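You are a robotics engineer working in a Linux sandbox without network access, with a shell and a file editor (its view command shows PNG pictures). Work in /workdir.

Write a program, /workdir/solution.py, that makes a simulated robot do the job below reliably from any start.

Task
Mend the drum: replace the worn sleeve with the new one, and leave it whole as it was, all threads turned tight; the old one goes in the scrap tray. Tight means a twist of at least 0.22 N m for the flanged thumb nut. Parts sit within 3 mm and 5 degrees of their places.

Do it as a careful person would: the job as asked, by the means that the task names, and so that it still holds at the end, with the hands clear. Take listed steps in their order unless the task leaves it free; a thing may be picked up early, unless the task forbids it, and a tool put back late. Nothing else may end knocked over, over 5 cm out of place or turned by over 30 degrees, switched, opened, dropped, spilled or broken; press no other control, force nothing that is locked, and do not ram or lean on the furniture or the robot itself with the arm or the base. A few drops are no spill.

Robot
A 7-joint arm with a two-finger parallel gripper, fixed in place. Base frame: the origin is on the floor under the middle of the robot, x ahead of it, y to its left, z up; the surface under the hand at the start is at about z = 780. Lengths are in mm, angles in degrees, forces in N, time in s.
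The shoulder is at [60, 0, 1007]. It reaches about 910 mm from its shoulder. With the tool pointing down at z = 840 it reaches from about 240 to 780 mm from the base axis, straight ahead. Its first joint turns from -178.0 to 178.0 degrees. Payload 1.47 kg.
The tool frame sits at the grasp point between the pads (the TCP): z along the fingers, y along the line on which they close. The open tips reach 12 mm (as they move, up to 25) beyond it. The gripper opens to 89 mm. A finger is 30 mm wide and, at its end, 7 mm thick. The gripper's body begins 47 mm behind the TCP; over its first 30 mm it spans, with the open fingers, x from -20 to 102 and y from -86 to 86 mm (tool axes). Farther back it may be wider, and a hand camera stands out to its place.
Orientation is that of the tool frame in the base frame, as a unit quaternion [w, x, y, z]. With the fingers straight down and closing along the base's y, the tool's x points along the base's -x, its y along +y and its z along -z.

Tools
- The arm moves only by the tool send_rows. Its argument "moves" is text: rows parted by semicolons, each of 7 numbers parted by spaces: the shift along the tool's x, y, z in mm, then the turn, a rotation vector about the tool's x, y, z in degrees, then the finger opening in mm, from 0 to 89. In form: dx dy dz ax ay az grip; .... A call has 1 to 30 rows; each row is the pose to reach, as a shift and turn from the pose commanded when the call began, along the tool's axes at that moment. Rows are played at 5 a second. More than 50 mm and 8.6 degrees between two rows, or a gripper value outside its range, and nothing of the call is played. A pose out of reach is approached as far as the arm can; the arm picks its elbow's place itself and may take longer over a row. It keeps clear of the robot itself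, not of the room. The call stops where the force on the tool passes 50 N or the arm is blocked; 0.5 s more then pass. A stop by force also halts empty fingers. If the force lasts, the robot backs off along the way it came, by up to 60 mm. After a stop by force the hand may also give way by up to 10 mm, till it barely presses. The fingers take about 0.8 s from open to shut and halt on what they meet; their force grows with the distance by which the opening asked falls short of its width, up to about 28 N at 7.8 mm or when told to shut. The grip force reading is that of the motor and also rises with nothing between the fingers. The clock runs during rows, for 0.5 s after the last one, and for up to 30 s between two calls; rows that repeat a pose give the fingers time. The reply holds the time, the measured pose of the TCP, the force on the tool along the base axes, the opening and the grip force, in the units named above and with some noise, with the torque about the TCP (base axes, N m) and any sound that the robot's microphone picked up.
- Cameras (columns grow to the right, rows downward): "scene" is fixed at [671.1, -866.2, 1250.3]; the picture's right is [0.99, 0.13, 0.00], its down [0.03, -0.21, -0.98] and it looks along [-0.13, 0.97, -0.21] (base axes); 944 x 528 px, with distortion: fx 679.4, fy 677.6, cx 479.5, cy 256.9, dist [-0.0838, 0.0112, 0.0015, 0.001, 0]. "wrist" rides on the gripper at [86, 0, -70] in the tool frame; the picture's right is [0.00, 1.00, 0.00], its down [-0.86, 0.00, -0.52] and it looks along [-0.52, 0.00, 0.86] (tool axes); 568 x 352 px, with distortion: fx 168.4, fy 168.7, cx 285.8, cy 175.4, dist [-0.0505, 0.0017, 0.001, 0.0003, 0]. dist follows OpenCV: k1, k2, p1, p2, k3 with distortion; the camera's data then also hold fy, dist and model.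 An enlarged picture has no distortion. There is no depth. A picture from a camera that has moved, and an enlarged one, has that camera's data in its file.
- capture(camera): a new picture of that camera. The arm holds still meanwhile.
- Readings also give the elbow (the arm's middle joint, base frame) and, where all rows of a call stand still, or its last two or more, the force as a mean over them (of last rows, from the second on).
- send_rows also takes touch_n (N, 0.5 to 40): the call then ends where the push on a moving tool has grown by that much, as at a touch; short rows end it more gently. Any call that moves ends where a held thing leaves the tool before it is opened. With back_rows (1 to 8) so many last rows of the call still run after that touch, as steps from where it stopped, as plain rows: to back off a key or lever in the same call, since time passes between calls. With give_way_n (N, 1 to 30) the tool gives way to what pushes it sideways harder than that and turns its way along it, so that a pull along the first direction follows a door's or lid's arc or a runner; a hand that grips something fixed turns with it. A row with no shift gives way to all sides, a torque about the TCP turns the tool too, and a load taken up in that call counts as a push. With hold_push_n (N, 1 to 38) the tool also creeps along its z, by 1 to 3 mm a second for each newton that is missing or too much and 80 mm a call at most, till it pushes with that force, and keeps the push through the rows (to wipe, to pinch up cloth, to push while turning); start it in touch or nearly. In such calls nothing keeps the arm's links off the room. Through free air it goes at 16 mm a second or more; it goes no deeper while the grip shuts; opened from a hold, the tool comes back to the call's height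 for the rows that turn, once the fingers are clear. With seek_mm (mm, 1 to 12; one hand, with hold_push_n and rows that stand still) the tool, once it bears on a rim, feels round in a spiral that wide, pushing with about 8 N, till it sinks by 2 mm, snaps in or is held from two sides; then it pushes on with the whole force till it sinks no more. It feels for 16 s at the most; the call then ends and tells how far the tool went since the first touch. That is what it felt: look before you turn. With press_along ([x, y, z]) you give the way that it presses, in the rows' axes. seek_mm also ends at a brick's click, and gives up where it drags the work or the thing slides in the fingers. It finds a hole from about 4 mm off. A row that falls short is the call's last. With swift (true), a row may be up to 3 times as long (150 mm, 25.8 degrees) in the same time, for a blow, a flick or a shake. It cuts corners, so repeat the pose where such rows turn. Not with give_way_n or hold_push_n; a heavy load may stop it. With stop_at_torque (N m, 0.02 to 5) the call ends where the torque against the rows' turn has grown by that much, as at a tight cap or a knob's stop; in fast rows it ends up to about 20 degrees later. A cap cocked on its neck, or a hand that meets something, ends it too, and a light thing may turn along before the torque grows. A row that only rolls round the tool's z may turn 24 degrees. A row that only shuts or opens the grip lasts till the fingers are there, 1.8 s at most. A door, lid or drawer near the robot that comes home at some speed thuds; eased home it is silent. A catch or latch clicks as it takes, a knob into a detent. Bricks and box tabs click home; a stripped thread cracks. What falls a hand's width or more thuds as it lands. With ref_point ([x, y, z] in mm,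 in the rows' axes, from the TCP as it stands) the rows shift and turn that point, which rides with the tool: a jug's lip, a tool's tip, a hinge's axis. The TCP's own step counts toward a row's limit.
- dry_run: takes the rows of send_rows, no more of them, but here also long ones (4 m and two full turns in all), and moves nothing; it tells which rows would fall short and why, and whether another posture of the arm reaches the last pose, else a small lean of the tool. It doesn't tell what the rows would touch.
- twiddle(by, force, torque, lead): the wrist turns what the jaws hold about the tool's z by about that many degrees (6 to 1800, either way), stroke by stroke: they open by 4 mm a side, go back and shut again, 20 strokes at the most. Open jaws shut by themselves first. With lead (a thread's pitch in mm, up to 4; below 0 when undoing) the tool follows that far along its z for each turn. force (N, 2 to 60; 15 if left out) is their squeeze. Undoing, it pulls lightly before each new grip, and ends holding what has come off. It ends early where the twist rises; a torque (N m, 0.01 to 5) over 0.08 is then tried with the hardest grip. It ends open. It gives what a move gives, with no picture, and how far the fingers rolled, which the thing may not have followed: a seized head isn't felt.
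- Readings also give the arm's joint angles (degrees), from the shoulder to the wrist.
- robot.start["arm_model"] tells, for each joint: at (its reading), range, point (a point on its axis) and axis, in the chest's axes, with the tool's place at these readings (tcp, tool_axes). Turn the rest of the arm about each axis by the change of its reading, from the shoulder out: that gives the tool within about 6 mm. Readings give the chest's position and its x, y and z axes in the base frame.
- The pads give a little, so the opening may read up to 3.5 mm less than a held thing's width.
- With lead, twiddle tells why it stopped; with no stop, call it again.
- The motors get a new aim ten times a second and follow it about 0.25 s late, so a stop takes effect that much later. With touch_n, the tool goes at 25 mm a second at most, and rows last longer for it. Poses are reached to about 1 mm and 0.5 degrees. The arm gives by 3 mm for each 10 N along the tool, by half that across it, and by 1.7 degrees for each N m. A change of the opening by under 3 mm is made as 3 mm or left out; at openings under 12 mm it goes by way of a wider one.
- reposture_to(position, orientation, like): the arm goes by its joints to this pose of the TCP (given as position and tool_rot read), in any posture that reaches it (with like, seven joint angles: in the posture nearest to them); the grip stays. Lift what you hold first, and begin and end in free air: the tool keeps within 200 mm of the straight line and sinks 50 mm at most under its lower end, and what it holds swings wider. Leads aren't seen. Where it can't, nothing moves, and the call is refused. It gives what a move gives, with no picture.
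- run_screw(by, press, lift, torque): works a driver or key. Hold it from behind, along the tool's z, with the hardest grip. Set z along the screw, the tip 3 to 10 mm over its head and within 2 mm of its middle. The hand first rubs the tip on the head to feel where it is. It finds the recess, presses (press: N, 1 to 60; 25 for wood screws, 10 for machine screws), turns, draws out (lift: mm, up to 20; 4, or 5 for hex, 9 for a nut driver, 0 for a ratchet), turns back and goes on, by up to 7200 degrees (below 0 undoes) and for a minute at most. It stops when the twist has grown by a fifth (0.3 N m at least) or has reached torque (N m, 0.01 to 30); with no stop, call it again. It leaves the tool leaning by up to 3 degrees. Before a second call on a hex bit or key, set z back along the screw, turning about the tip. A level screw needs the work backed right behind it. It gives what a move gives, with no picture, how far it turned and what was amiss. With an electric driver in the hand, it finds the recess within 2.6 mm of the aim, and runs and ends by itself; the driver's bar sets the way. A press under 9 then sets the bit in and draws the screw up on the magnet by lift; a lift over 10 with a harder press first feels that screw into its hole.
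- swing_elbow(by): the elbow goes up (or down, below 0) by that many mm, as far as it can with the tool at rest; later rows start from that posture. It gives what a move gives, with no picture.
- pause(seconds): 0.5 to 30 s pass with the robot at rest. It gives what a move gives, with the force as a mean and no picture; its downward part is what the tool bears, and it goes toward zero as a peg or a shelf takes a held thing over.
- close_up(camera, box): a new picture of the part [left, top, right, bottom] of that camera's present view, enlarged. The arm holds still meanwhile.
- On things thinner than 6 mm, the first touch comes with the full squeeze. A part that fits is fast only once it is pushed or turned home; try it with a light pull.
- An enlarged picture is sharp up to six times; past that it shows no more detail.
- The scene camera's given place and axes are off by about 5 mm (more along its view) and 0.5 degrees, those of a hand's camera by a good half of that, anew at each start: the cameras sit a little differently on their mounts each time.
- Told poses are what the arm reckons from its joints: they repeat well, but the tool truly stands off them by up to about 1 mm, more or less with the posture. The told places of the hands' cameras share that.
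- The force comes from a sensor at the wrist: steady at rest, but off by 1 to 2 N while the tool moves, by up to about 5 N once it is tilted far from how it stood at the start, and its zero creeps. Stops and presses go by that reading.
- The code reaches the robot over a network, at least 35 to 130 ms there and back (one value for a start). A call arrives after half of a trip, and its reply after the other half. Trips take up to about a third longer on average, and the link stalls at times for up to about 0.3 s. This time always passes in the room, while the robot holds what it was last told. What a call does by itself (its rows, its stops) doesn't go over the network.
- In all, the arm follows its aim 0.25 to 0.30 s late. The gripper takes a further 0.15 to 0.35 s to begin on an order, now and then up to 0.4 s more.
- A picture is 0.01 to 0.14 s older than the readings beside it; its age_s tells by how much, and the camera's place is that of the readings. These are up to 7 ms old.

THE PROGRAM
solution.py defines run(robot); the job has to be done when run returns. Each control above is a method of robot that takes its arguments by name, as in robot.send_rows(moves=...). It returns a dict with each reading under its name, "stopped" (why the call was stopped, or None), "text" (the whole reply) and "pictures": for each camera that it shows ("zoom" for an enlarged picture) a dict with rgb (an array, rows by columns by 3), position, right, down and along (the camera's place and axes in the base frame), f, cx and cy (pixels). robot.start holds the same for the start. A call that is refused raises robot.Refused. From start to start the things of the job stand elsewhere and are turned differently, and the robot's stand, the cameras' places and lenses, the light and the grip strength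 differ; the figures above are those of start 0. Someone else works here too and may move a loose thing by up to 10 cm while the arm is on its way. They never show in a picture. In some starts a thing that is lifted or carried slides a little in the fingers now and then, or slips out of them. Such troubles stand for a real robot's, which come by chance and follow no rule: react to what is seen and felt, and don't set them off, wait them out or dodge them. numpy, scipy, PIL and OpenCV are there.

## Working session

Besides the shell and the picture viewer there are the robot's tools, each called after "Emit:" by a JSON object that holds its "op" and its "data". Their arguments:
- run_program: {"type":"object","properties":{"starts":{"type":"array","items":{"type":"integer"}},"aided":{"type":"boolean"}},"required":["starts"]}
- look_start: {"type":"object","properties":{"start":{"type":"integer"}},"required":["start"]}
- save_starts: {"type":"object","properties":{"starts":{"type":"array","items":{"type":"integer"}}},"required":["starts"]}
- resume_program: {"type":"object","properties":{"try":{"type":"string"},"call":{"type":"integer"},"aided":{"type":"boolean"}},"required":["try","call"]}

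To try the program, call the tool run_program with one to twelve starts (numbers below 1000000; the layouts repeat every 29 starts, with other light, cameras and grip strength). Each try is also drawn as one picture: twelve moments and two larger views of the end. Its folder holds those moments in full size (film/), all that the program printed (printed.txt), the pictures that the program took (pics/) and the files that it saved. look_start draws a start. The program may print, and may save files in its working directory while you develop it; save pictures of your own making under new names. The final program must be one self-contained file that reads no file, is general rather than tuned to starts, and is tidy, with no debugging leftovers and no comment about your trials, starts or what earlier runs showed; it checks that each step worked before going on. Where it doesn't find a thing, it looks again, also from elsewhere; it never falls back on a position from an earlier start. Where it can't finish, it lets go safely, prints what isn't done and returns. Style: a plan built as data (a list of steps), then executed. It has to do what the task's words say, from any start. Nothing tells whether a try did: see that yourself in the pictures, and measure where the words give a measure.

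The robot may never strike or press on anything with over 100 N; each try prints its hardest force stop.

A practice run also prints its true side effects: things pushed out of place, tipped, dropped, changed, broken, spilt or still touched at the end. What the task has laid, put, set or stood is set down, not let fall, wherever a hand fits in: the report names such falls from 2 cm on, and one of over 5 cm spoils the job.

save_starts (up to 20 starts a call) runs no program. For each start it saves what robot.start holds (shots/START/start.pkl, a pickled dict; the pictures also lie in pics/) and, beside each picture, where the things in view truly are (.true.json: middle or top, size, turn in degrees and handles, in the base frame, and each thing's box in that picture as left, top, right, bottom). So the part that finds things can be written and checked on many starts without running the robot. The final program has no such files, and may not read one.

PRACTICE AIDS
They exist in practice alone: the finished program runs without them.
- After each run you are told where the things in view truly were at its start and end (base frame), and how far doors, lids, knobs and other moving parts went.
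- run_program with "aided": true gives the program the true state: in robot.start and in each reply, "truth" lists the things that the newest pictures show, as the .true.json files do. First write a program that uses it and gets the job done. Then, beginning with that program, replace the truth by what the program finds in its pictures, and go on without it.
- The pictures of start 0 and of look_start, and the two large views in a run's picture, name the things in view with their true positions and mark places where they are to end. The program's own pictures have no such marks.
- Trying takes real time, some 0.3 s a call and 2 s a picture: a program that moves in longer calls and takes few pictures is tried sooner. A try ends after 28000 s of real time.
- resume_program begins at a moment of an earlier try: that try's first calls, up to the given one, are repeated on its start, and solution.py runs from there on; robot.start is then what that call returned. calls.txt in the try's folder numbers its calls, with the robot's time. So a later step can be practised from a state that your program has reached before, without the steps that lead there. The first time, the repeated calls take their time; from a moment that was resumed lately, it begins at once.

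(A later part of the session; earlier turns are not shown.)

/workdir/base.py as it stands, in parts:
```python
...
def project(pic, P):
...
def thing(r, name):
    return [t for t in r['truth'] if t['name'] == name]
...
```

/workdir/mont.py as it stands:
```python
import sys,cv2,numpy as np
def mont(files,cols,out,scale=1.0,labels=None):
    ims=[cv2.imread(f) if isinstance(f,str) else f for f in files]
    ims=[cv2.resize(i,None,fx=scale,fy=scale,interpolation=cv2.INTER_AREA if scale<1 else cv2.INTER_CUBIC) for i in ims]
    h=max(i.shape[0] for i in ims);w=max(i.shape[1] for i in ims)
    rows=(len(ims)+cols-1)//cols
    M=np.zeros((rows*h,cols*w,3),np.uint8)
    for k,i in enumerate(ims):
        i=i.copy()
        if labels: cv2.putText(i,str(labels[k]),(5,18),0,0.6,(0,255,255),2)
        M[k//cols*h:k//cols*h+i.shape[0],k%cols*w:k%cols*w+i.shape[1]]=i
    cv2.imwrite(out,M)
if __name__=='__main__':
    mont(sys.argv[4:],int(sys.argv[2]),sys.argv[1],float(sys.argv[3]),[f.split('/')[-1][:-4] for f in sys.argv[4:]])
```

View /workdir/start0/pics/000_scene.png

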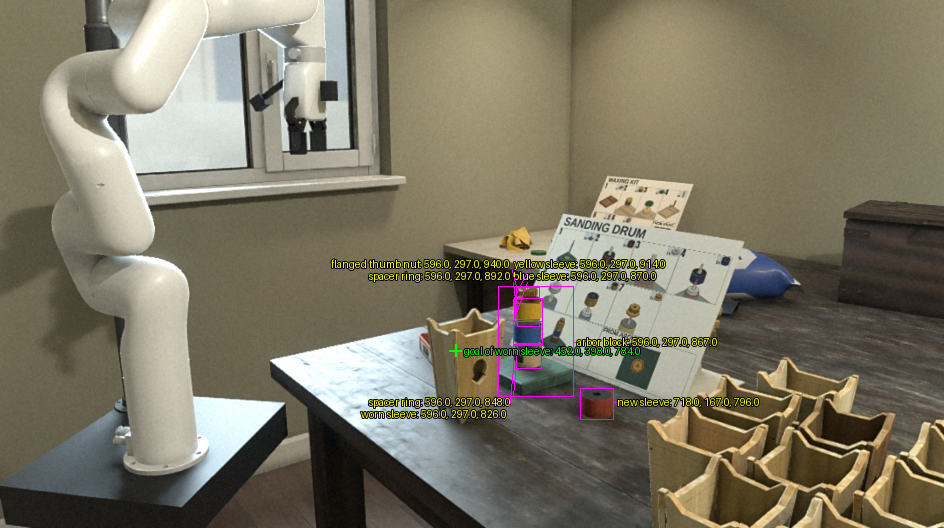

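```bash
cd /workdir; cat summ.py; python3 summ.py | head -60; python3 - <<'E'
from base import *
from mont import mont
D=pickle.load(open('runs/008_start3/survey.pkl','rb'))
ims=[v['pic']['rgb'][...,::-1].copy() for v in D['views']]+[D['start']['pictures']['wrist']['rgb'][...,::-1].copy()]
mont(ims,3,'v/a.jpg',0.9,[v['tag'] for v in D['views']]+['start'])
for t in D['views'][3]['truth']: print(t)
print(D['start']['arm_model'])
E
```

```text
import json,pickle,sys
for s in range(40):
    d=pickle.load(open(f'shots/{s}/start.pkl','rb'))
    T={}
    print('==',s,d['position'],d['tool_rot'],d['joint angles'],'cam',d['pictures']['scene']['position'],d['pictures']['scene']['f'],d['pictures']['scene']['rgb'].shape,d['pictures']['wrist']['f'],d['pictures']['wrist']['rgb'].shape, d['chest position'])
    for c in ('scene','wrist'):
        for t in json.load(open(f'shots/{s}/pics/000_{c}.true.json'))['things']:
            k=(t['name'],tuple(t.get('centre',t.get('top'))))
            T.setdefault(k,[t,''])[1]+=c[0] if 'box' in t else ''
    for k,(t,c) in sorted(T.items(),key=lambda a:a[0][1][2]):
        print('   ',k,t['size'],t['yaw'],c)
== 0 [186.4, 337.1, 1198.5] [0.0, 0.0, 1.0, 0.0] [69.5, -17.2, 0.0, 96.0, 0.0, 101.3, -110.6] cam [ 671.1 -866.2 1250.3] 679.4 (528, 944, 3) 168.4 (352, 568, 3) [-0.1, 0.1, 1007.0]
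    ('scrap', (452.0, 398.0, 784.0)) [124.0, 124.0] -63.0 
    ('new sleeve', (718.0, 167.0, 796.0)) [50.0, 48.0, 32.0] -43.0 sw
    ('worn sleeve', (596.0, 297.0, 826.0)) [50.0, 48.0, 32.0] -47.0 sw
    ('spacer ring', (596.0, 297.0, 848.0)) [40.0, 38.0, 12.0] -47.0 s
    ('arbor block', (596.0, 297.0, 867.0)) [120.0, 120.0, 174.0] -47.0 sw
    ('blue sleeve', (596.0, 297.0, 870.0)) [50.0, 48.0, 32.0] -47.0 sw
    ('spacer ring', (596.0, 297.0, 892.0)) [40.0, 38.0, 12.0] -47.0 s
    ('yellow sleeve', (596.0, 297.0, 914.0)) [50.0, 48.0, 32.0] -47.0 sw
    ('flanged thumb nut', (596.0, 297.0, 940.0)) [42.0, 40.0, 20.0] -47.0 sw
== 1 [270.3, 375.6, 1224.6] [0.001, 0.001, 1.0, 0.0] [50.8, -1.1, 9.8, 74.8, 0.1, 106.2, -119.3] cam [ 354.7 -618.9 1202.9] 642.8 (528, 944, 3) 168.4 (352, 568, 3) [0.1, 0.0, 1007.1]
    ('scrap', (616.0, 321.0, 784.0)) [124.0, 124.0] -87.0 
    ('new sleeve', (674.0, 2.0, 796.0)) [50.0, 48.0, 32.0] -73.0 sw
    ('worn sleeve', (650.0, 129.0, 826.0)) [50.0, 48.0, 32.0] -102.0 sw
    ('spacer ring', (650.0, 129.0, 848.0)) [40.0, 38.0, 12.0] -102.0 s
    ('arbor block', (650.0, 129.0, 867.0)) [120.0, 120.0, 174.0] -102.0 sw
    ('blue sleeve', (650.0, 129.0, 870.0)) [50.0, 48.0, 32.0] -102.0 sw
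    ('spacer ring', (650.0, 129.0, 892.0)) [40.0, 38.0, 12.0] -102.0 s
    ('yellow sleeve', (650.0, 129.0, 914.0)) [50.0, 48.0, 32.0] -102.0 s
    ('flanged thumb nut', (650.0, 129.0, 940.0)) [42.0, 40.0, 20.0] -102.0 s
== 2 [424.9, 21.3, 1221.4] [0.0, 0.001, 1.0, 0.0] [87.5, -33.4, -50.2, 87.2, -27.4, 113.2, -149.0] cam [ 695.9  453.1 1151.6] 593.8 (528, 944, 3) 168.4 (352, 568, 3) [0.1, -0.1, 1006.9]
    ('scrap', (565.0, -274.0, 784.0)) [124.0, 124.0] -133.0 
    ('new sleeve', (261.0, -532.0, 796.0)) [50.0, 48.0, 32.0] -129.0 sw
    ('worn sleeve', (448.0, -382.0, 826.0)) [50.0, 48.0, 32.0] -141.0 sw
    ('spacer ring', (448.0, -382.0, 848.0)) [40.0, 38.0, 12.0] -141.0 s
    ('arbor block', (448.0, -382.0, 867.0)) [120.0, 120.0, 174.0] -141.0 sw
    ('blue sleeve', (448.0, -382.0, 870.0)) [50.0, 48.0, 32.0] -141.0 sw
    ('spacer ring', (448.0, -382.0, 892.0)) [40.0, 38.0, 12.0] -141.0 s
    ('yellow sleeve', (448.0, -382.0, 914.0)) [50.0, 48.0, 32.0] -141.0 sw
    ('flanged thumb nut', (448.0, -382.0, 940.0)) [42.0, 40.0, 20.0] -141.0 sw
== 3 [278.6, 369.6, 1191.4] [0.0, 0.001, 1.0, 0.0] [58.7, -4.6, 0.6, 84.8, 0.1, 99.8, -120.5] cam [ 622.5 -426.  1262. ] 593.7 (528, 944, 3) 168.4 (352, 568, 3) [0.0, 0.1, 1007.0]
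    ('scrap', (343.0, 524.0, 784.0)) [124.0, 124.0] -13.0 
    ('new sleeve', (680.0, 207.0, 796.0)) [50.0, 48.0, 32.0] -43.0 sw
    ('scrap tray', (343.0, 524.0, 797.0)) [130.0, 130.0, 35.0] -13.0 sw
    ('worn sleeve', (527.0, 359.0, 826.0)) [50.0, 48.0, 32.0] -63.0 sw
    ('spacer ring', (527.0, 359.0, 848.0)) [40.0, 38.0, 12.0] -63.0 s
    ('wooden holder', (438.0, 212.0, 859.0)) [81.0, 96.0, 158.0] -45.0 sw
    ('arbor block', (527.0, 359.0, 867.0)) [120.0, 120.0, 174.0] -63.0 sw
    ('blue sleeve', (527.0, 359.0, 870.0)) [50.0, 48.0, 32.0] -63.0 sw
    ('spacer ring', (527.0, 359.0, 892.0)) [40.0, 38.0, 12.0] -63.0 s
    ('yellow sleeve', (527.0, 359.0, 914.0)) [50.0, 48.0, 32.0] -63.0 sw
    ('flanged thumb nut', (527.0, 359.0, 940.0)) [42.0, 40.0, 20.0] -63.0 sw
== 4 [363.7, 144.8, 1155.3] [0.0, 0.0, 1.0, 0.0] [68.3, -29.7, -28.8, 109.1, -14.0, 97.3, -139.0] cam [  81.1  710.3 1444.1] 549.1 (528, 944, 3) 168.4 (352, 568, 3) [-0.0, 0.0, 1006.9]
    ('scrap', (618.0, 397.0, 784.0)) [124.0, 124.0] -98.0 
    ('new sleeve', (665.0, -3.0, 796.0)) [50.0, 48.0, 32.0] -105.0 sw
    ('worn sleeve', (552.0, 19.0, 826.0)) [50.0, 48.0, 32.0] -61.0 sw
    ('spacer ring', (552.0, 19.0, 848.0)) [40.0, 38.0, 12.0] -61.0 s
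    ('wooden holder', (510.0, 190.0, 859.0)) [81.0, 96.0, 158.0] -90.0 sw
    ('arbor block', (552.0, 19.0, 867.0)) [120.0, 120.0, 174.0] -61.0 sw
    ('blue sleeve', (552.0, 19.0, 870.0)) [50.0, 48.0, 32.0] -61.0 sw
    ('spacer ring', (552.0, 19.0, 892.0)) [40.0, 38.0, 12.0] -61.0 s
    ('yellow sleeve', (552.0, 19.0, 914.0)) [50.0, 48.0, 32.0] -61.0 sw
    ('flanged thumb nut', (552.0, 19.0, 940.0)) [42.0, 40.0, 20.0] -61.0 sw
== 5 [14.2, 462.5, 1168.8] [0.0, 0.001, 1.0, -0.001] [94.8, 1.1, 0.9, 82.3, 0.0, 96.7, -84.2] cam [ 993.1 -333.6 1356.2] 679.4 (528, 944, 3) 168.4 (352, 568, 3) [-0.1, 0.0, 1007.2]
    ('scrap', (48.0, 519.0, 784.0)) [124.0, 124.0] -8.0 
    ('new sleeve', (479.0, 557.0, 796.0)) [50.0, 48.0, 32.0] -4.0 s
    ('scrap tray', (48.0, 519.0, 797.0)) [130.0, 130.0, 35.0] -8.0 sw
    ('worn sleeve', (391.0, 548.0, 826.0)) [50.0, 48.0, 32.0] -3.0 sw
    ('spacer ring', (391.0, 548.0, 848.0)) [40.0, 38.0, 12.0] -3.0 s
    ('wooden holder', (310.0, 410.0, 859.0)) [81.0, 96.0, 158.0] 0.0 sw
{'name': 'arbor block', 'centre': [527.0, 359.0, 867.0], 'size': [120.0, 120.0, 174.0], 'yaw': -63.0, 'tilt': 0, 'foot_top_z': [780.0, 953.0]}
{'name': 'new sleeve', 'centre': [680.0, 207.0, 796.0], 'size': [50.0, 48.0, 32.0], 'yaw': -43.0, 'tilt': 0, 'foot_top_z': [780.0, 812.0]}
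{'name': 'spacer ring', 'centre': [527.0, 359.0, 848.0], 'size': [40.0, 38.0, 12.0], 'yaw': -63.0, 'tilt': 0, 'foot_top_z': [842.0, 854.0]}
{'name': 'blue sleeve', 'centre': [527.0, 359.0, 870.0], 'size': [50.0, 48.0, 32.0], 'yaw': -63.0, 'tilt': 0, 'foot_top_z': [854.0, 886.0]}
{'name': 'spacer ring', 'centre': [527.0, 359.0, 892.0], 'size': [40.0, 38.0, 12.0], 'yaw': -63.0, 'tilt': 0, 'foot_top_z': [886.0, 898.0]}
{'name': 'yellow sleeve', 'centre': [527.0, 359.0, 914.0], 'size': [50.0, 48.0, 32.0], 'yaw': -63.0, 'tilt': 0, 'foot_top_z': [898.0, 930.0]}
{'name': 'flanged thumb nut', 'centre': [527.0, 359.0, 940.0], 'size': [42.0, 40.0, 20.0], 'yaw': -63.0, 'tilt': 0, 'foot_top_z': [930.0, 950.0]}
{'name': 'worn sleeve', 'centre': [527.0, 359.0, 826.0], 'size': [50.0, 48.0, 32.0], 'yaw': -63.0, 'tilt': 0, 'foot_top_z': [810.0, 842.0]}
{'name': 'scrap', 'top': [343.0, 524.0, 784.0], 'size': [124.0, 124.0], 'yaw': -13.0}
{'name': 'wooden holder', 'centre': [438.0, 212.0, 859.0], 'size': [81.0, 96.0, 158.0], 'yaw': -45.0, 'tilt': 0, 'foot_top_z': [780.0, 938.0]}
{'name': 'leaflet', 'centre': [688.0, 472.0, 913.0], 'size': [420.0, 193.0, 265.0], 'yaw': -44.0, 'tilt': 0, 'foot_top_z': [780.0, 1045.0]}
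{'name': 'scrap tray', 'centre': [343.0, 524.0, 797.0], 'size': [130.0, 130.0, 35.0], 'yaw': -13.0, 'tilt': 0, 'foot_top_z': [780.0, 815.0]}
{'at': [58.73, -4.55, 0.62, 84.76, 0.05, 99.81, -120.52], 'range': [[-175.0, 175.0], [-116.0, 118.0], [-175.0, 175.0], [-3.0, 181.0], [-175.0, 175.0], [-95.0, 178.0], [-175.0, 175.0]], 'point': [[60.0, 0.0, 0.0], [60.0, 0.0, 0.0], [47.9, -19.9, 292.1], [74.6, 25.1, 296.2], [239.8, 304.2, 430.9], [239.8, 304.2, 430.9], [278.6, 369.6, 333.9]], 'axis': [[0.0, 0.0, 1.0], [-0.8547, 0.5191, 0.0], [-0.0412, -0.0679, 0.9968], [-0.8603, 0.5098, -0.0009], [0.5022, 0.8478, 0.1701], [-0.8604, 0.5097, 0.0], [-0.0002, -0.0002, -1.0]], 'slides': [False, False, False, False, False, False, False], 'tcp': [278.5, 369.5, 184.1], 'tool_axes': [[-1.0, 0.0022, 0.0002], [0.0022, 1.0, -0.0002], [-0.0002, -0.0002, -1.0]]}Traceback (most recent call last):
  File "/workdir/summ.py", line 5, in <module>
    print('==',s,d['position'],d['tool_rot'],d['joint angles'],'cam',d['pictures']['scene']['position'],d['pictures']['scene']['f'],d['pictures']['scene']['rgb'].shape,d['pictures']['wrist']['f'],d['pictures']['wrist']['rgb'].shape, d['chest position'])
    ~~~~~^^^^^^^^^^^^^^^^^^^^^^^^^^^^^^^^^^^^^^^^^^^^^^^^^^^^^^^^^^^^^^^^^^^^^^^^^^^^^^^^^^^^^^^^^^^^^^^^^^^^^^^^^^^^^^^^^^^^^^^^^^^^^^^^^^^^^^^^^^^^^^^^^^^^^^^^^^^^^^^^^^^^^^^^^^^^^^^^^^^^^^^^^^^^^^^^^^^^^^^^^^^^^^^^^^^^^^^^^^^^^^^^^^^^^^^^^^^^^^^^^^^^
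BrokenPipeError: [Errno 32] Broken pipe
```

View /workdir/v/a.jpg

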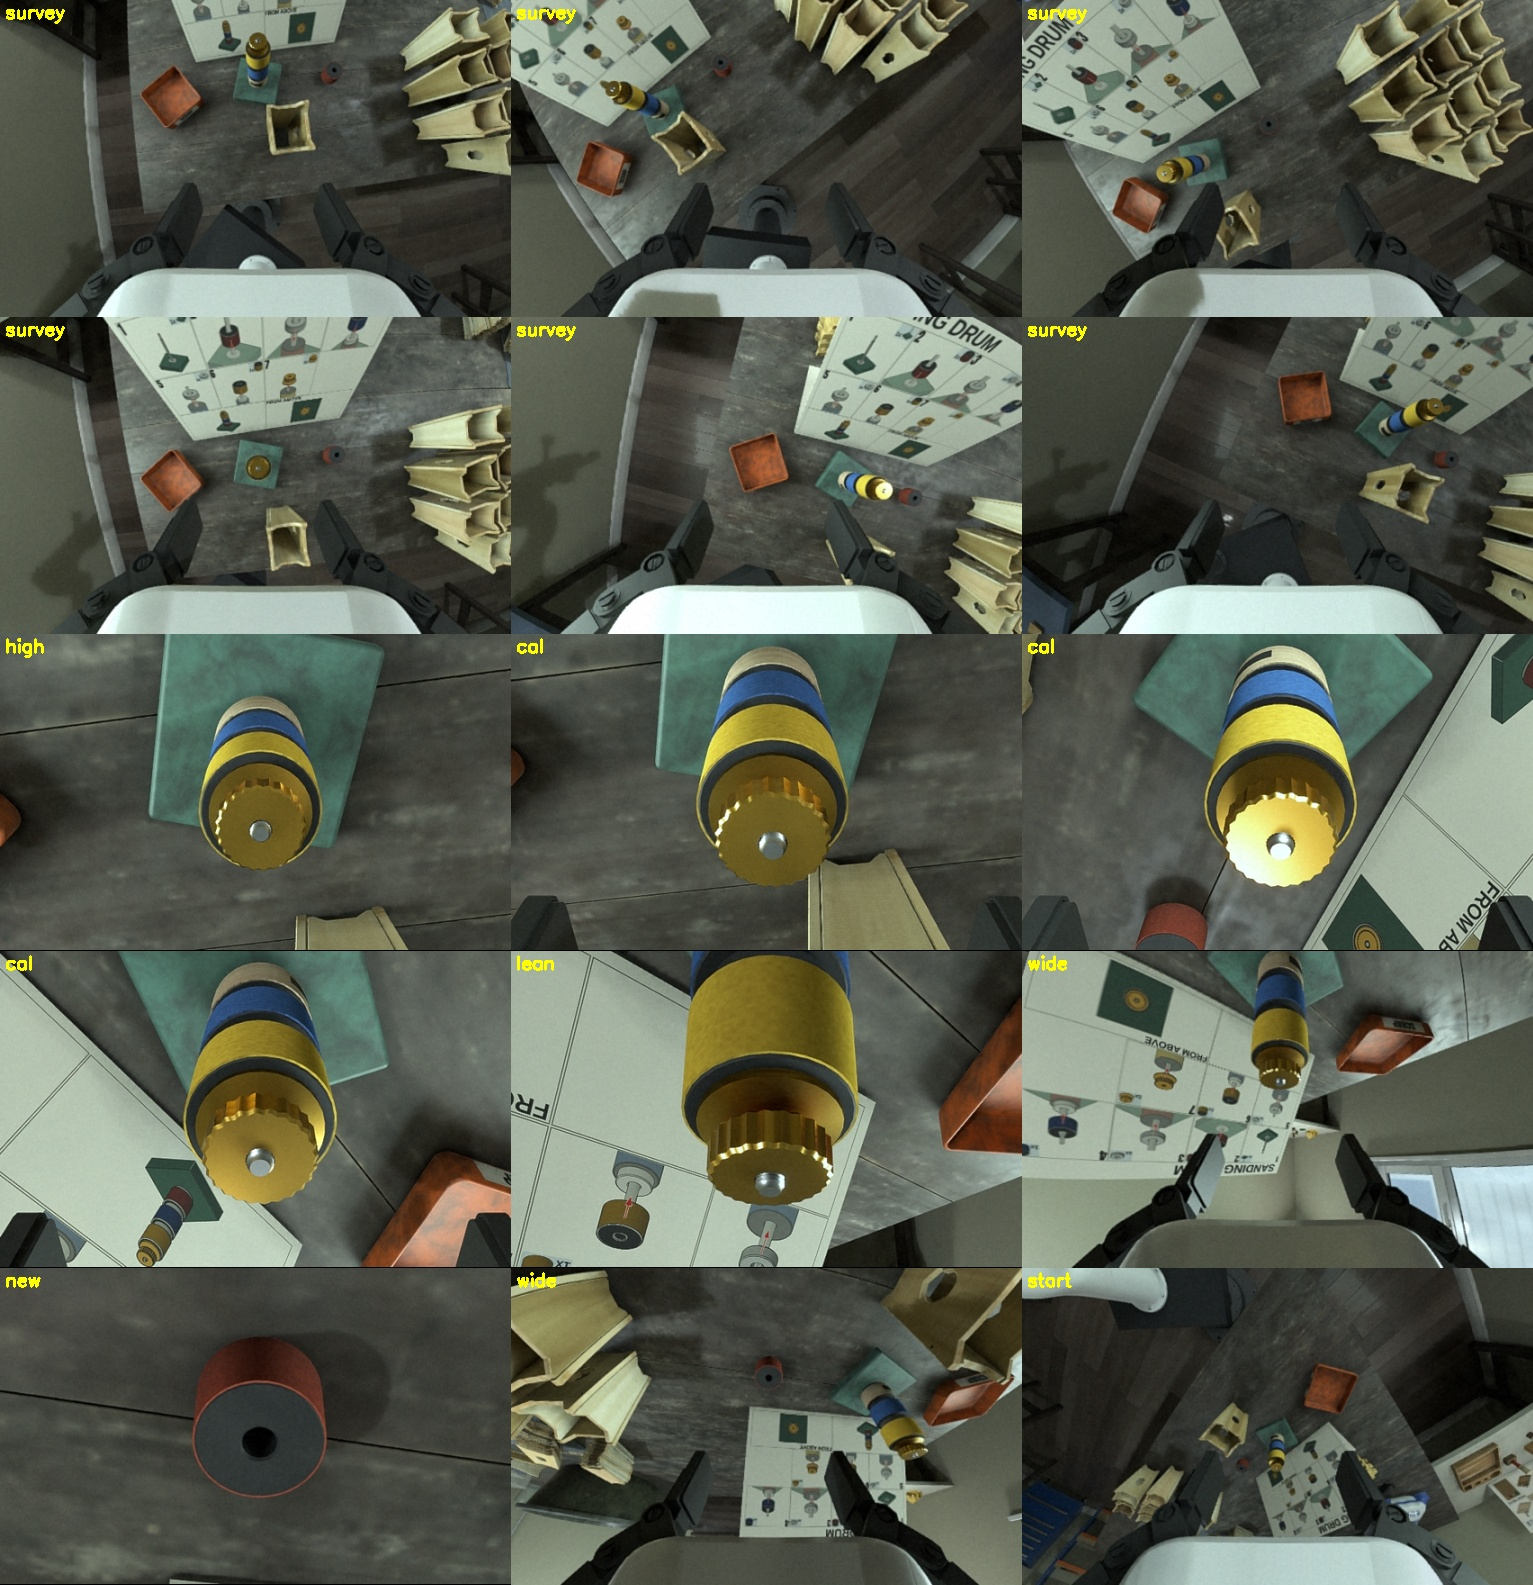

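```bash
cd /workdir; cat > lay.py <<'E'
import json,pickle,numpy as np,cv2,os
def truth(s):
    T={}
    for ss in (s%29,s%29+29):
        if ss>39: continue
        for c in ('scene','wrist'):
            for t in json.load(open(f'shots/{ss}/pics/000_{c}.true.json'))['things']:
                T[(t['name'],tuple(t.get('centre',t.get('top'))))]=t
    f=f'runs/008_start{s%29}/survey.pkl'
    if os.path.exists(f):
        for v in pickle.load(open(f,'rb'))['views']:
            for t in v['truth']: T[(t['name'],tuple(t.get('centre',t.get('top'))))]=t
    return list(T.values())
if __name__=='__main__':
    from mont import mont
    ims=[];names=set()
    for s in range(29):
        T=truth(s)
        c=np.array([t for t in T if t['name']=='arbor block'][0]['centre'][:2])
        d=c-[60,0]; r=np.linalg.norm(d); d/=r
        M=np.array([[d[1],-d[0]],[-d[0],-d[1]]])
        im=np.full((270,300,3),255,np.uint8); im[0]=im[:,0]=0
        f=lambda P:np.round(((np.array(P)[...,:2]-c)@M.T)/3.3+[150,120]).astype(np.int32)
        for t in T:
            names.add(t['name'])
            col={'arbor block':(0,150,0),'new sleeve':(0,0,255),'scrap':(0,128,255),'wooden holder':(0,180,180),'leaflet':(128,128,128)}.get(t['name'],(255,0,0))
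            a=np.radians(t['yaw']);R=np.array([[np.cos(a),-np.sin(a)],[np.sin(a),np.cos(a)]])
            P=np.array([[1,1],[1,-1],[-1,-1],[-1,1]])*np.array(t['size'][:2])/2@R.T+t.get('centre',t.get('top'))[:2]
            cv2.polylines(im,[f(P)],True,col,1)
        cv2.putText(im,'%d r%d az%d'%(s,r,np.degrees(np.arctan2(d[1],d[0]))),(5,262),0,.5,(0,0,0))
        ims.append(im)
    mont(ims,6,'v/a.png'); print(names)
E
python3 lay.py
```

```text
{'leaflet', 'arbor block', 'spacer ring', 'worn sleeve', 'base block', 'yellow sleeve', 'blue sleeve', 'wooden holder', 'long plinth', 'scrap', 'scrap tray', 'flanged thumb nut', 'new sleeve'}
```

View /workdir/v/a.png

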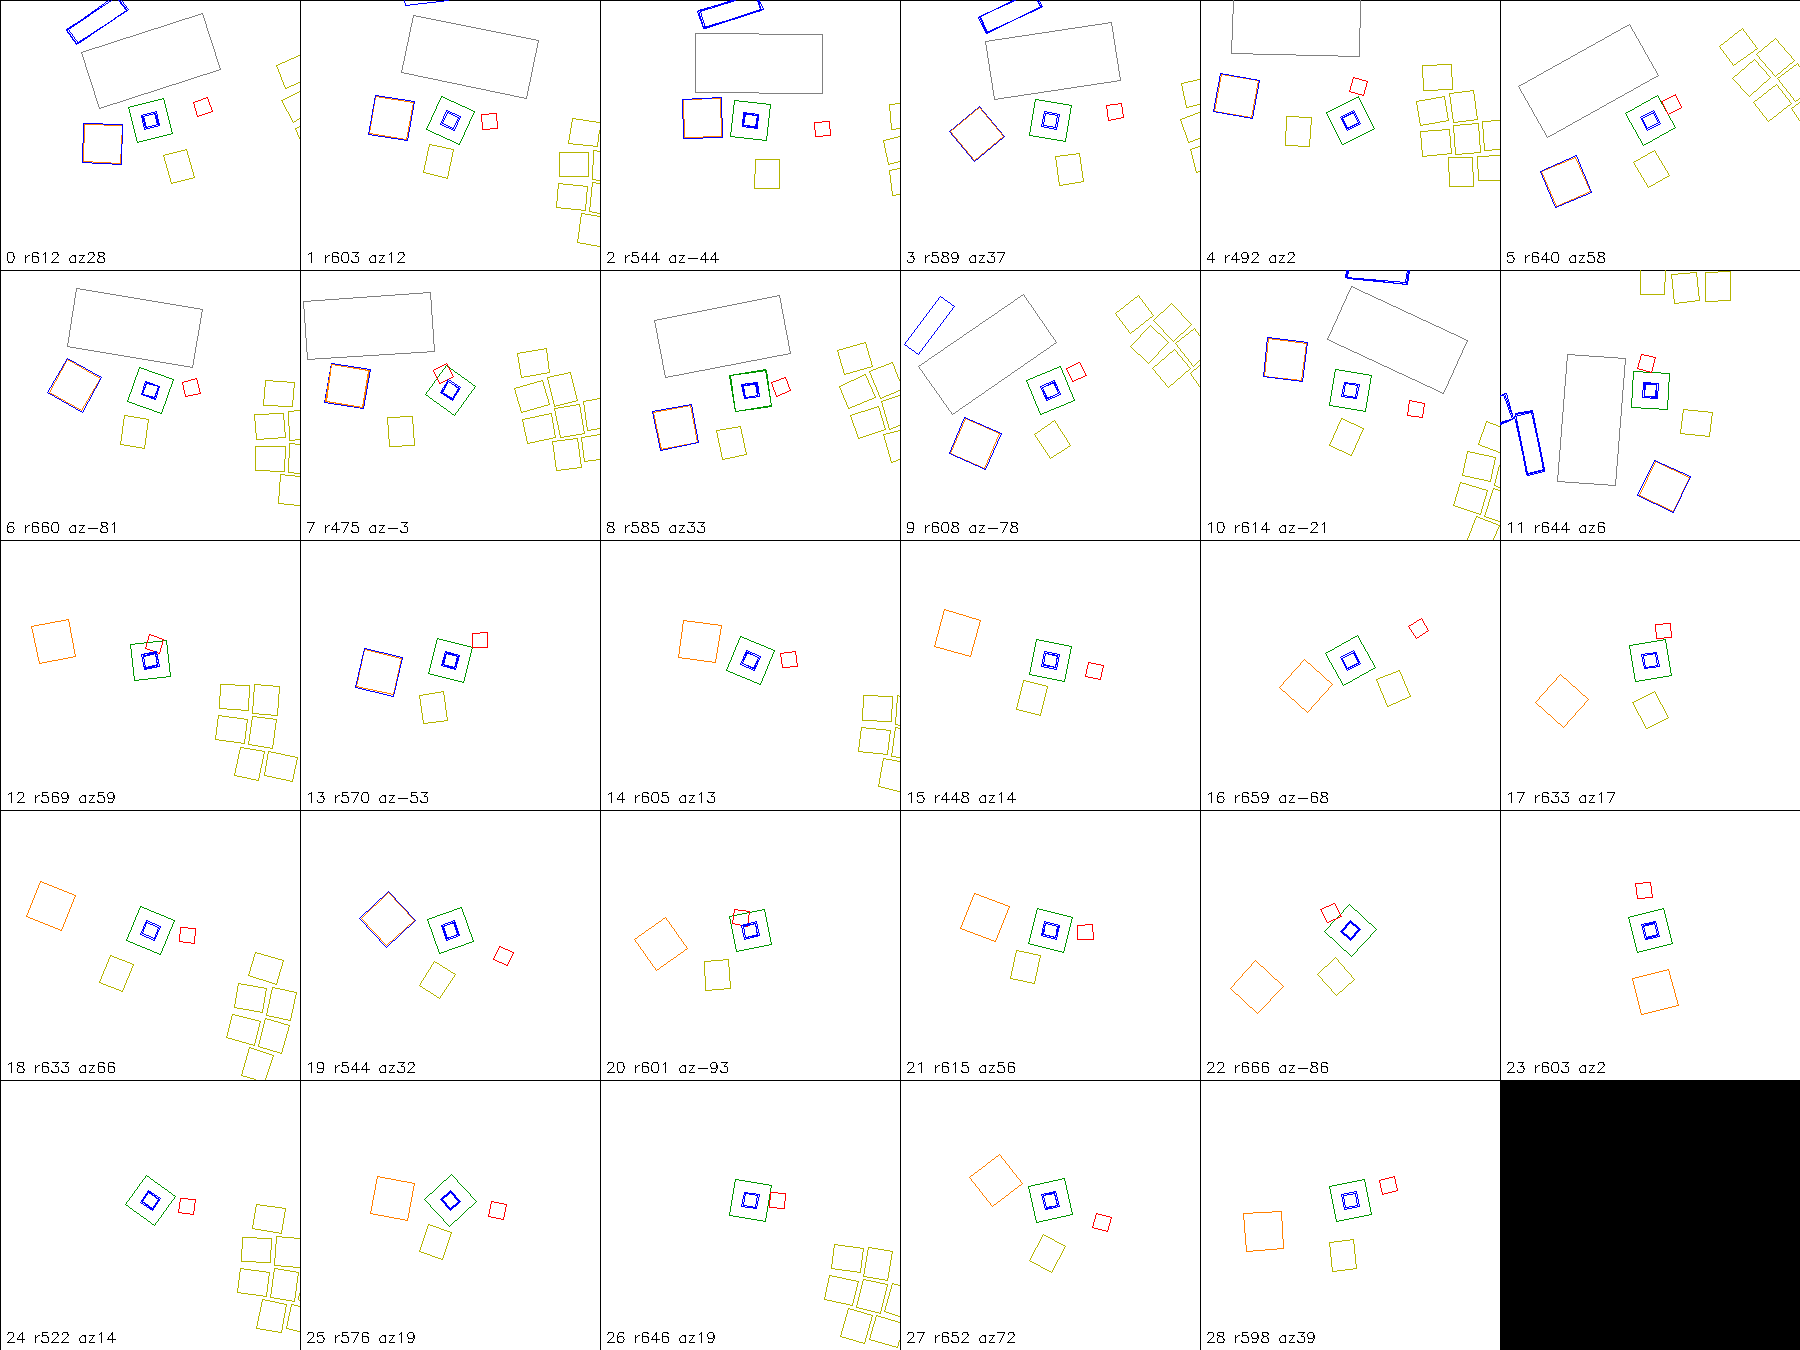

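```bash
cd /workdir; python3 - <<'E'
from base import *
from mont import mont
D=pickle.load(open('runs/007_start29/shots.pkl','rb'))
print([(i,d['tag']) for i,d in enumerate(D)])
want=['nut held','tip','grip yellow sleeve','held yellow sleeve','at spacer ring','held spacer ring','parked spacer ring','before spacer ring','thread spacer ring','held worn sleeve','before new sleeve','thread new sleeve','before blue sleeve','before nut','thread nut']
S=[[d for d in D if d['tag']==w][-1] for w in want]
mont([d['pic']['rgb'][...,::-1].copy() for d in S],3,'v/a.jpg',0.85,want)
E
```

```text
[(0, 'cal'), (1, 'cal'), (2, 'cal'), (3, 'cal'), (4, 'nut held'), (5, 'tip'), (6, 'at yellow sleeve'), (7, 'grip yellow sleeve'), (8, 'held yellow sleeve'), (9, 'parked yellow sleeve'), (10, 'tip'), (11, 'at spacer ring'), (12, 'grip spacer ring'), (13, 'held spacer ring'), (14, 'parked spacer ring'), (15, 'tip'), (16, 'at blue sleeve'), (17, 'grip blue sleeve'), (18, 'held blue sleeve'), (19, 'parked blue sleeve'), (20, 'tip'), (21, 'at spacer ring'), (22, 'grip spacer ring'), (23, 'held spacer ring'), (24, 'parked spacer ring'), (25, 'tip'), (26, 'at worn sleeve'), (27, 'grip worn sleeve'), (28, 'held worn sleeve'), (29, 'parked worn sleeve'), (30, 'wide'), (31, 'before new sleeve'), (32, 'thread new sleeve'), (33, 'wide'), (34, 'before spacer ring'), (35, 'thread spacer ring'), (36, 'wide'), (37, 'before blue sleeve'), (38, 'thread blue sleeve'), (39, 'wide'), (40, 'before spacer ring'), (41, 'thread spacer ring'), (42, 'wide'), (43, 'before yellow sleeve'), (44, 'thread yellow sleeve'), (45, 'before nut'), (46, 'thread nut'), (47, 'nut on')]
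```

View /workdir/v/a.jpg

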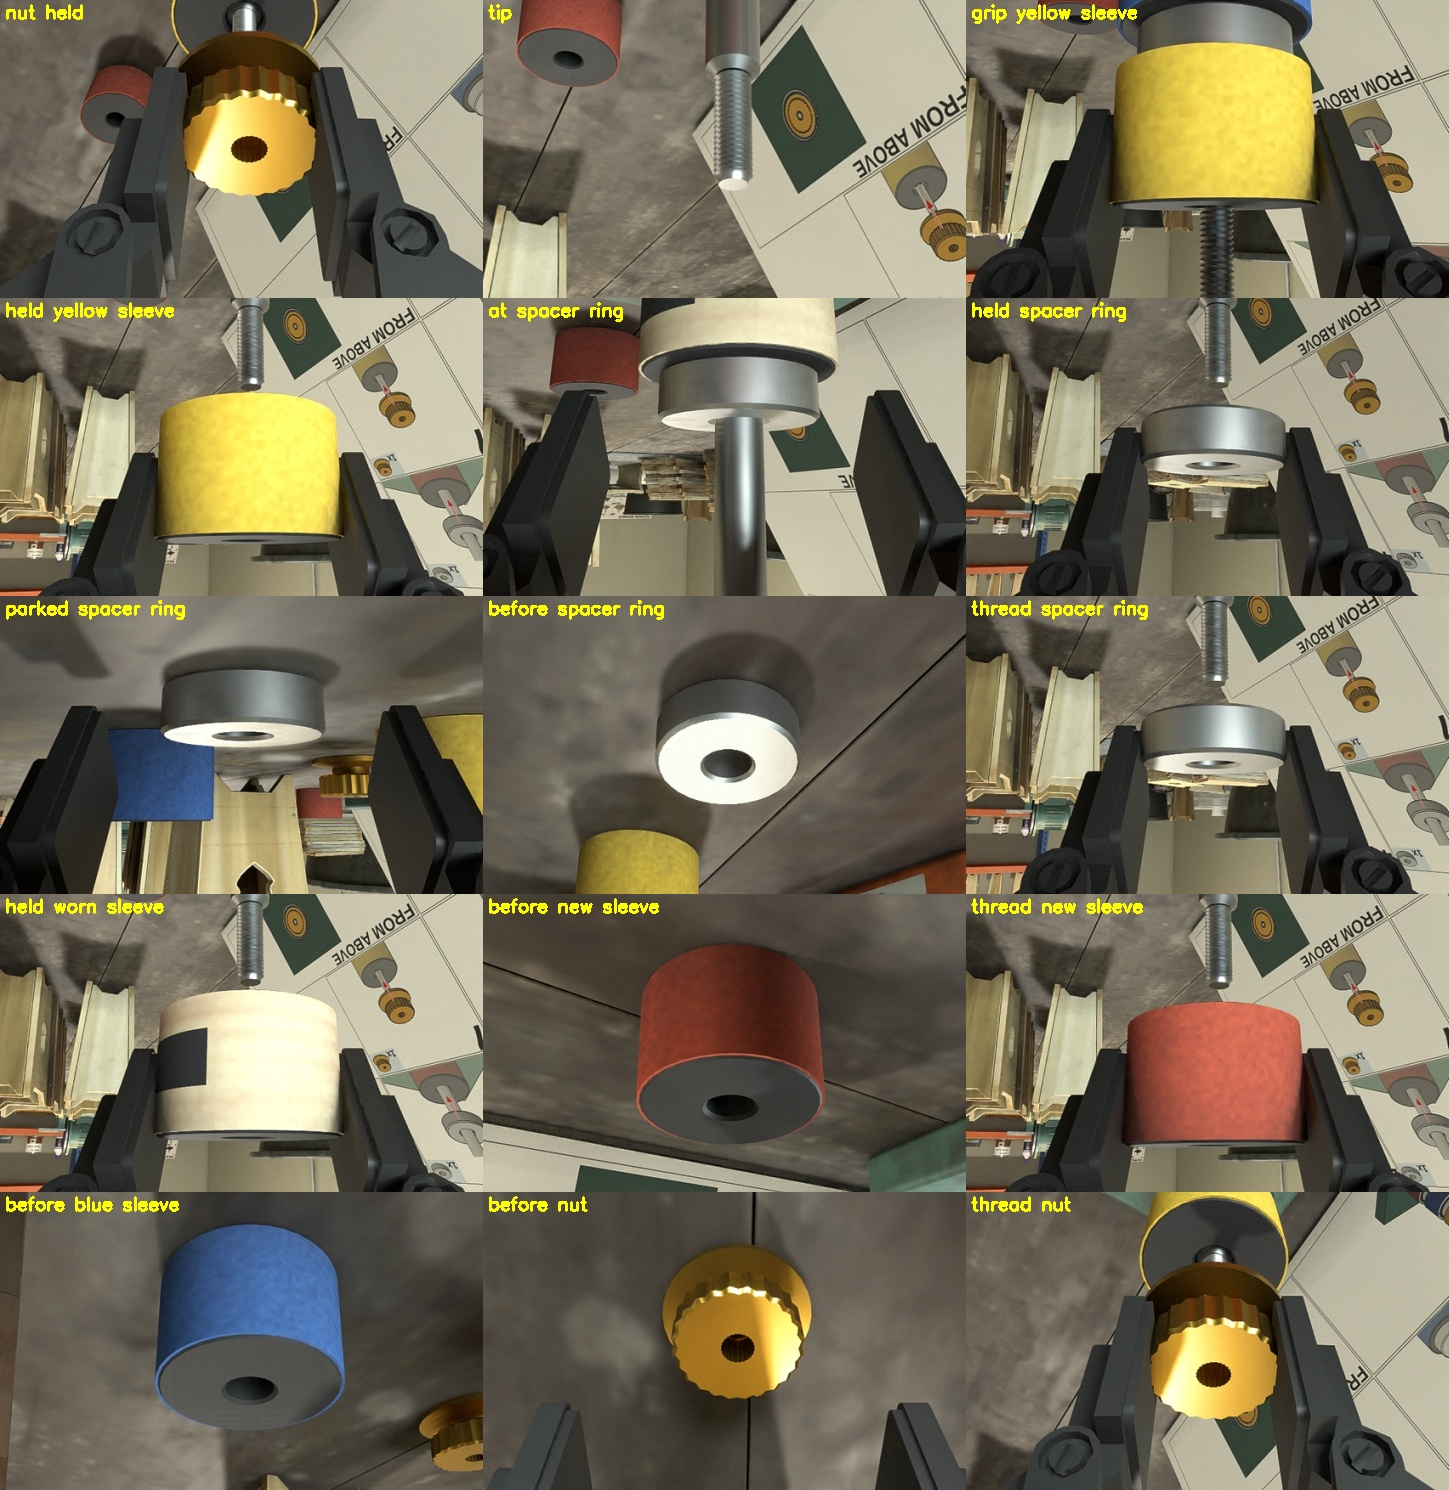

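```bash
cd /workdir; cat > c1.py <<'E'
from base import *
from lay import truth
import collections
S=collections.defaultdict(list)
def wall(pic,c,r,z):
    d=np.array(pic['position'])[:2]-c[:2]; a=np.arctan2(d[1],d[0])+np.radians([-45,-20,0,20,45])
    P=np.stack([c[0]+r*np.cos(a),c[1]+r*np.sin(a),0*a+z],-1)
    return samp(pic,P)
def samp(pic,P):
    uv=np.round(project(pic,P)).astype(int); h,w=pic['rgb'].shape[:2]
    if (uv<0).any() or (uv[:,0]>=w).any() or (uv[:,1]>=h).any(): return None
    return np.median(pic['rgb'][uv[:,1],uv[:,0]],0)
def hsv(c): 
    return cv2.cvtColor(np.float32(c).reshape(1,1,3)/255,cv2.COLOR_RGB2HSV)[0,0]
np.set_printoptions(precision=2,suppress=True,linewidth=200)
for s in range(12):
    D=pickle.load(open(f'runs/008_start{s}/survey.pkl','rb')); T=dict(truth=truth(s))
    c=np.array(thing(T,'arbor block')[0]['centre']); n=np.array(thing(T,'new sleeve')[0]['centre']); t=np.array(thing(T,'scrap')[0]['top'])
    for v in D['views']:
        p=v['pic']
        if v['tag'] in('cal','lean'):
            S['yellow'].append(wall(p,c,25,912)); S['blue'].append(wall(p,c,25,868))
        if v['tag']=='new': S['red'].append(wall(p,n,25,n[2]-3))
        if v['tag'] in ('high','cal'): S['brass'].append(wall(p,c,11,950))
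        if v['tag']=='high': S['green'].append(wall(p,c,48,804))
    p=D['views'][3]['pic']; S['tray'].append(wall(p,t,-25,784))
    g=p['rgb'][60:200,150:420].reshape(-1,3)+1.; S['grey'].append(100*np.median(g/g.mean(1,keepdims=True),0)); 
    S['hand'].append(np.median(p['rgb'][310:345,230:340].reshape(-1,3),0))
for k,v in S.items():
    v=np.array([hsv(x) for x in v if x is not None]); v[:,0]=(v[:,0]+60)%360-60
    print(k,len(v),*np.percentile(v,[0,10,50,90,100],axis=0).T)
print(np.array(S['grey']).T,np.array(S['hand']).T)
ims=[]
from mont import mont
for s in range(40):
    d=pickle.load(open(f'shots/{s}/start.pkl','rb')); p=d['pictures']['scene']; c=np.array(thing(dict(truth=truth(s)),'arbor block')[0]['centre'])
    u,v=project(p,c); ims.append(cv2.getRectSubPix(p['rgb'],(110,130),(u,v))[...,::-1])
mont(ims,10,'v/a.jpg',1.4,list(range(40)))
E
python3 c1.py
```

```text
brass 48 [ 0.   39.34 41.56 46.97 62.73] [0.   0.59 0.7  0.75 0.76] [0.29 0.37 0.48 0.91 1.  ]
green 12 [141.6  146.86 157.08 167.25 202.5 ] [0.13 0.16 0.22 0.29 0.32] [0.25 0.31 0.45 0.54 0.69]
yellow 48 [40.53 42.51 47.38 54.9  60.  ] [0.39 0.55 0.72 0.78 0.79] [0.42 0.46 0.62 0.98 1.  ]
blue 36 [212.73 213.22 216.63 219.85 229.66] [0.21 0.52 0.58 0.63 0.68] [0.27 0.32 0.46 0.84 0.99]
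red 12 [ 8.57 10.2  12.46 17.25 42.86] [0.61 0.62 0.7  0.74 0.78] [0.11 0.25 0.33 0.36 0.42]
tray 12 [ 8.57 15.46 17.38 19.9  50.77] [0.17 0.22 0.61 0.74 0.75] [0.16 0.27 0.43 0.59 0.71]
grey 12 [ 39.31  39.86  44.6   98.82 105.68] [0.06 0.06 0.1  0.13 0.15] [0.4  0.4  0.41 0.41 0.42]
hand 12 [-60.     3.52  85.5  181.68 200.  ] [0.   0.01 0.05 0.15 0.18] [0.45 0.56 0.79 0.93 1.  ]
[[105.63 105.24 103.21  98.26  99.53 105.8  103.05 103.6  100.   104.58 103.45 107.23]
 [101.19 101.56 103.12 105.59 103.89 102.09 101.22 101.54 103.18 101.64 102.72 101.85]
 [ 92.76  92.84  93.17  95.96  97.3   92.48  96.22  95.21  96.97  94.29  93.75  91.41]] [[191. 215. 226. 184. 169. 255. 238. 135. 164. 201. 225. 115.]
 [179. 216. 238. 203. 185. 255. 237. 139. 170. 200. 235. 110.]
 [162. 206. 235. 195. 186. 255. 233. 141. 162. 201. 231.  94.]]
```

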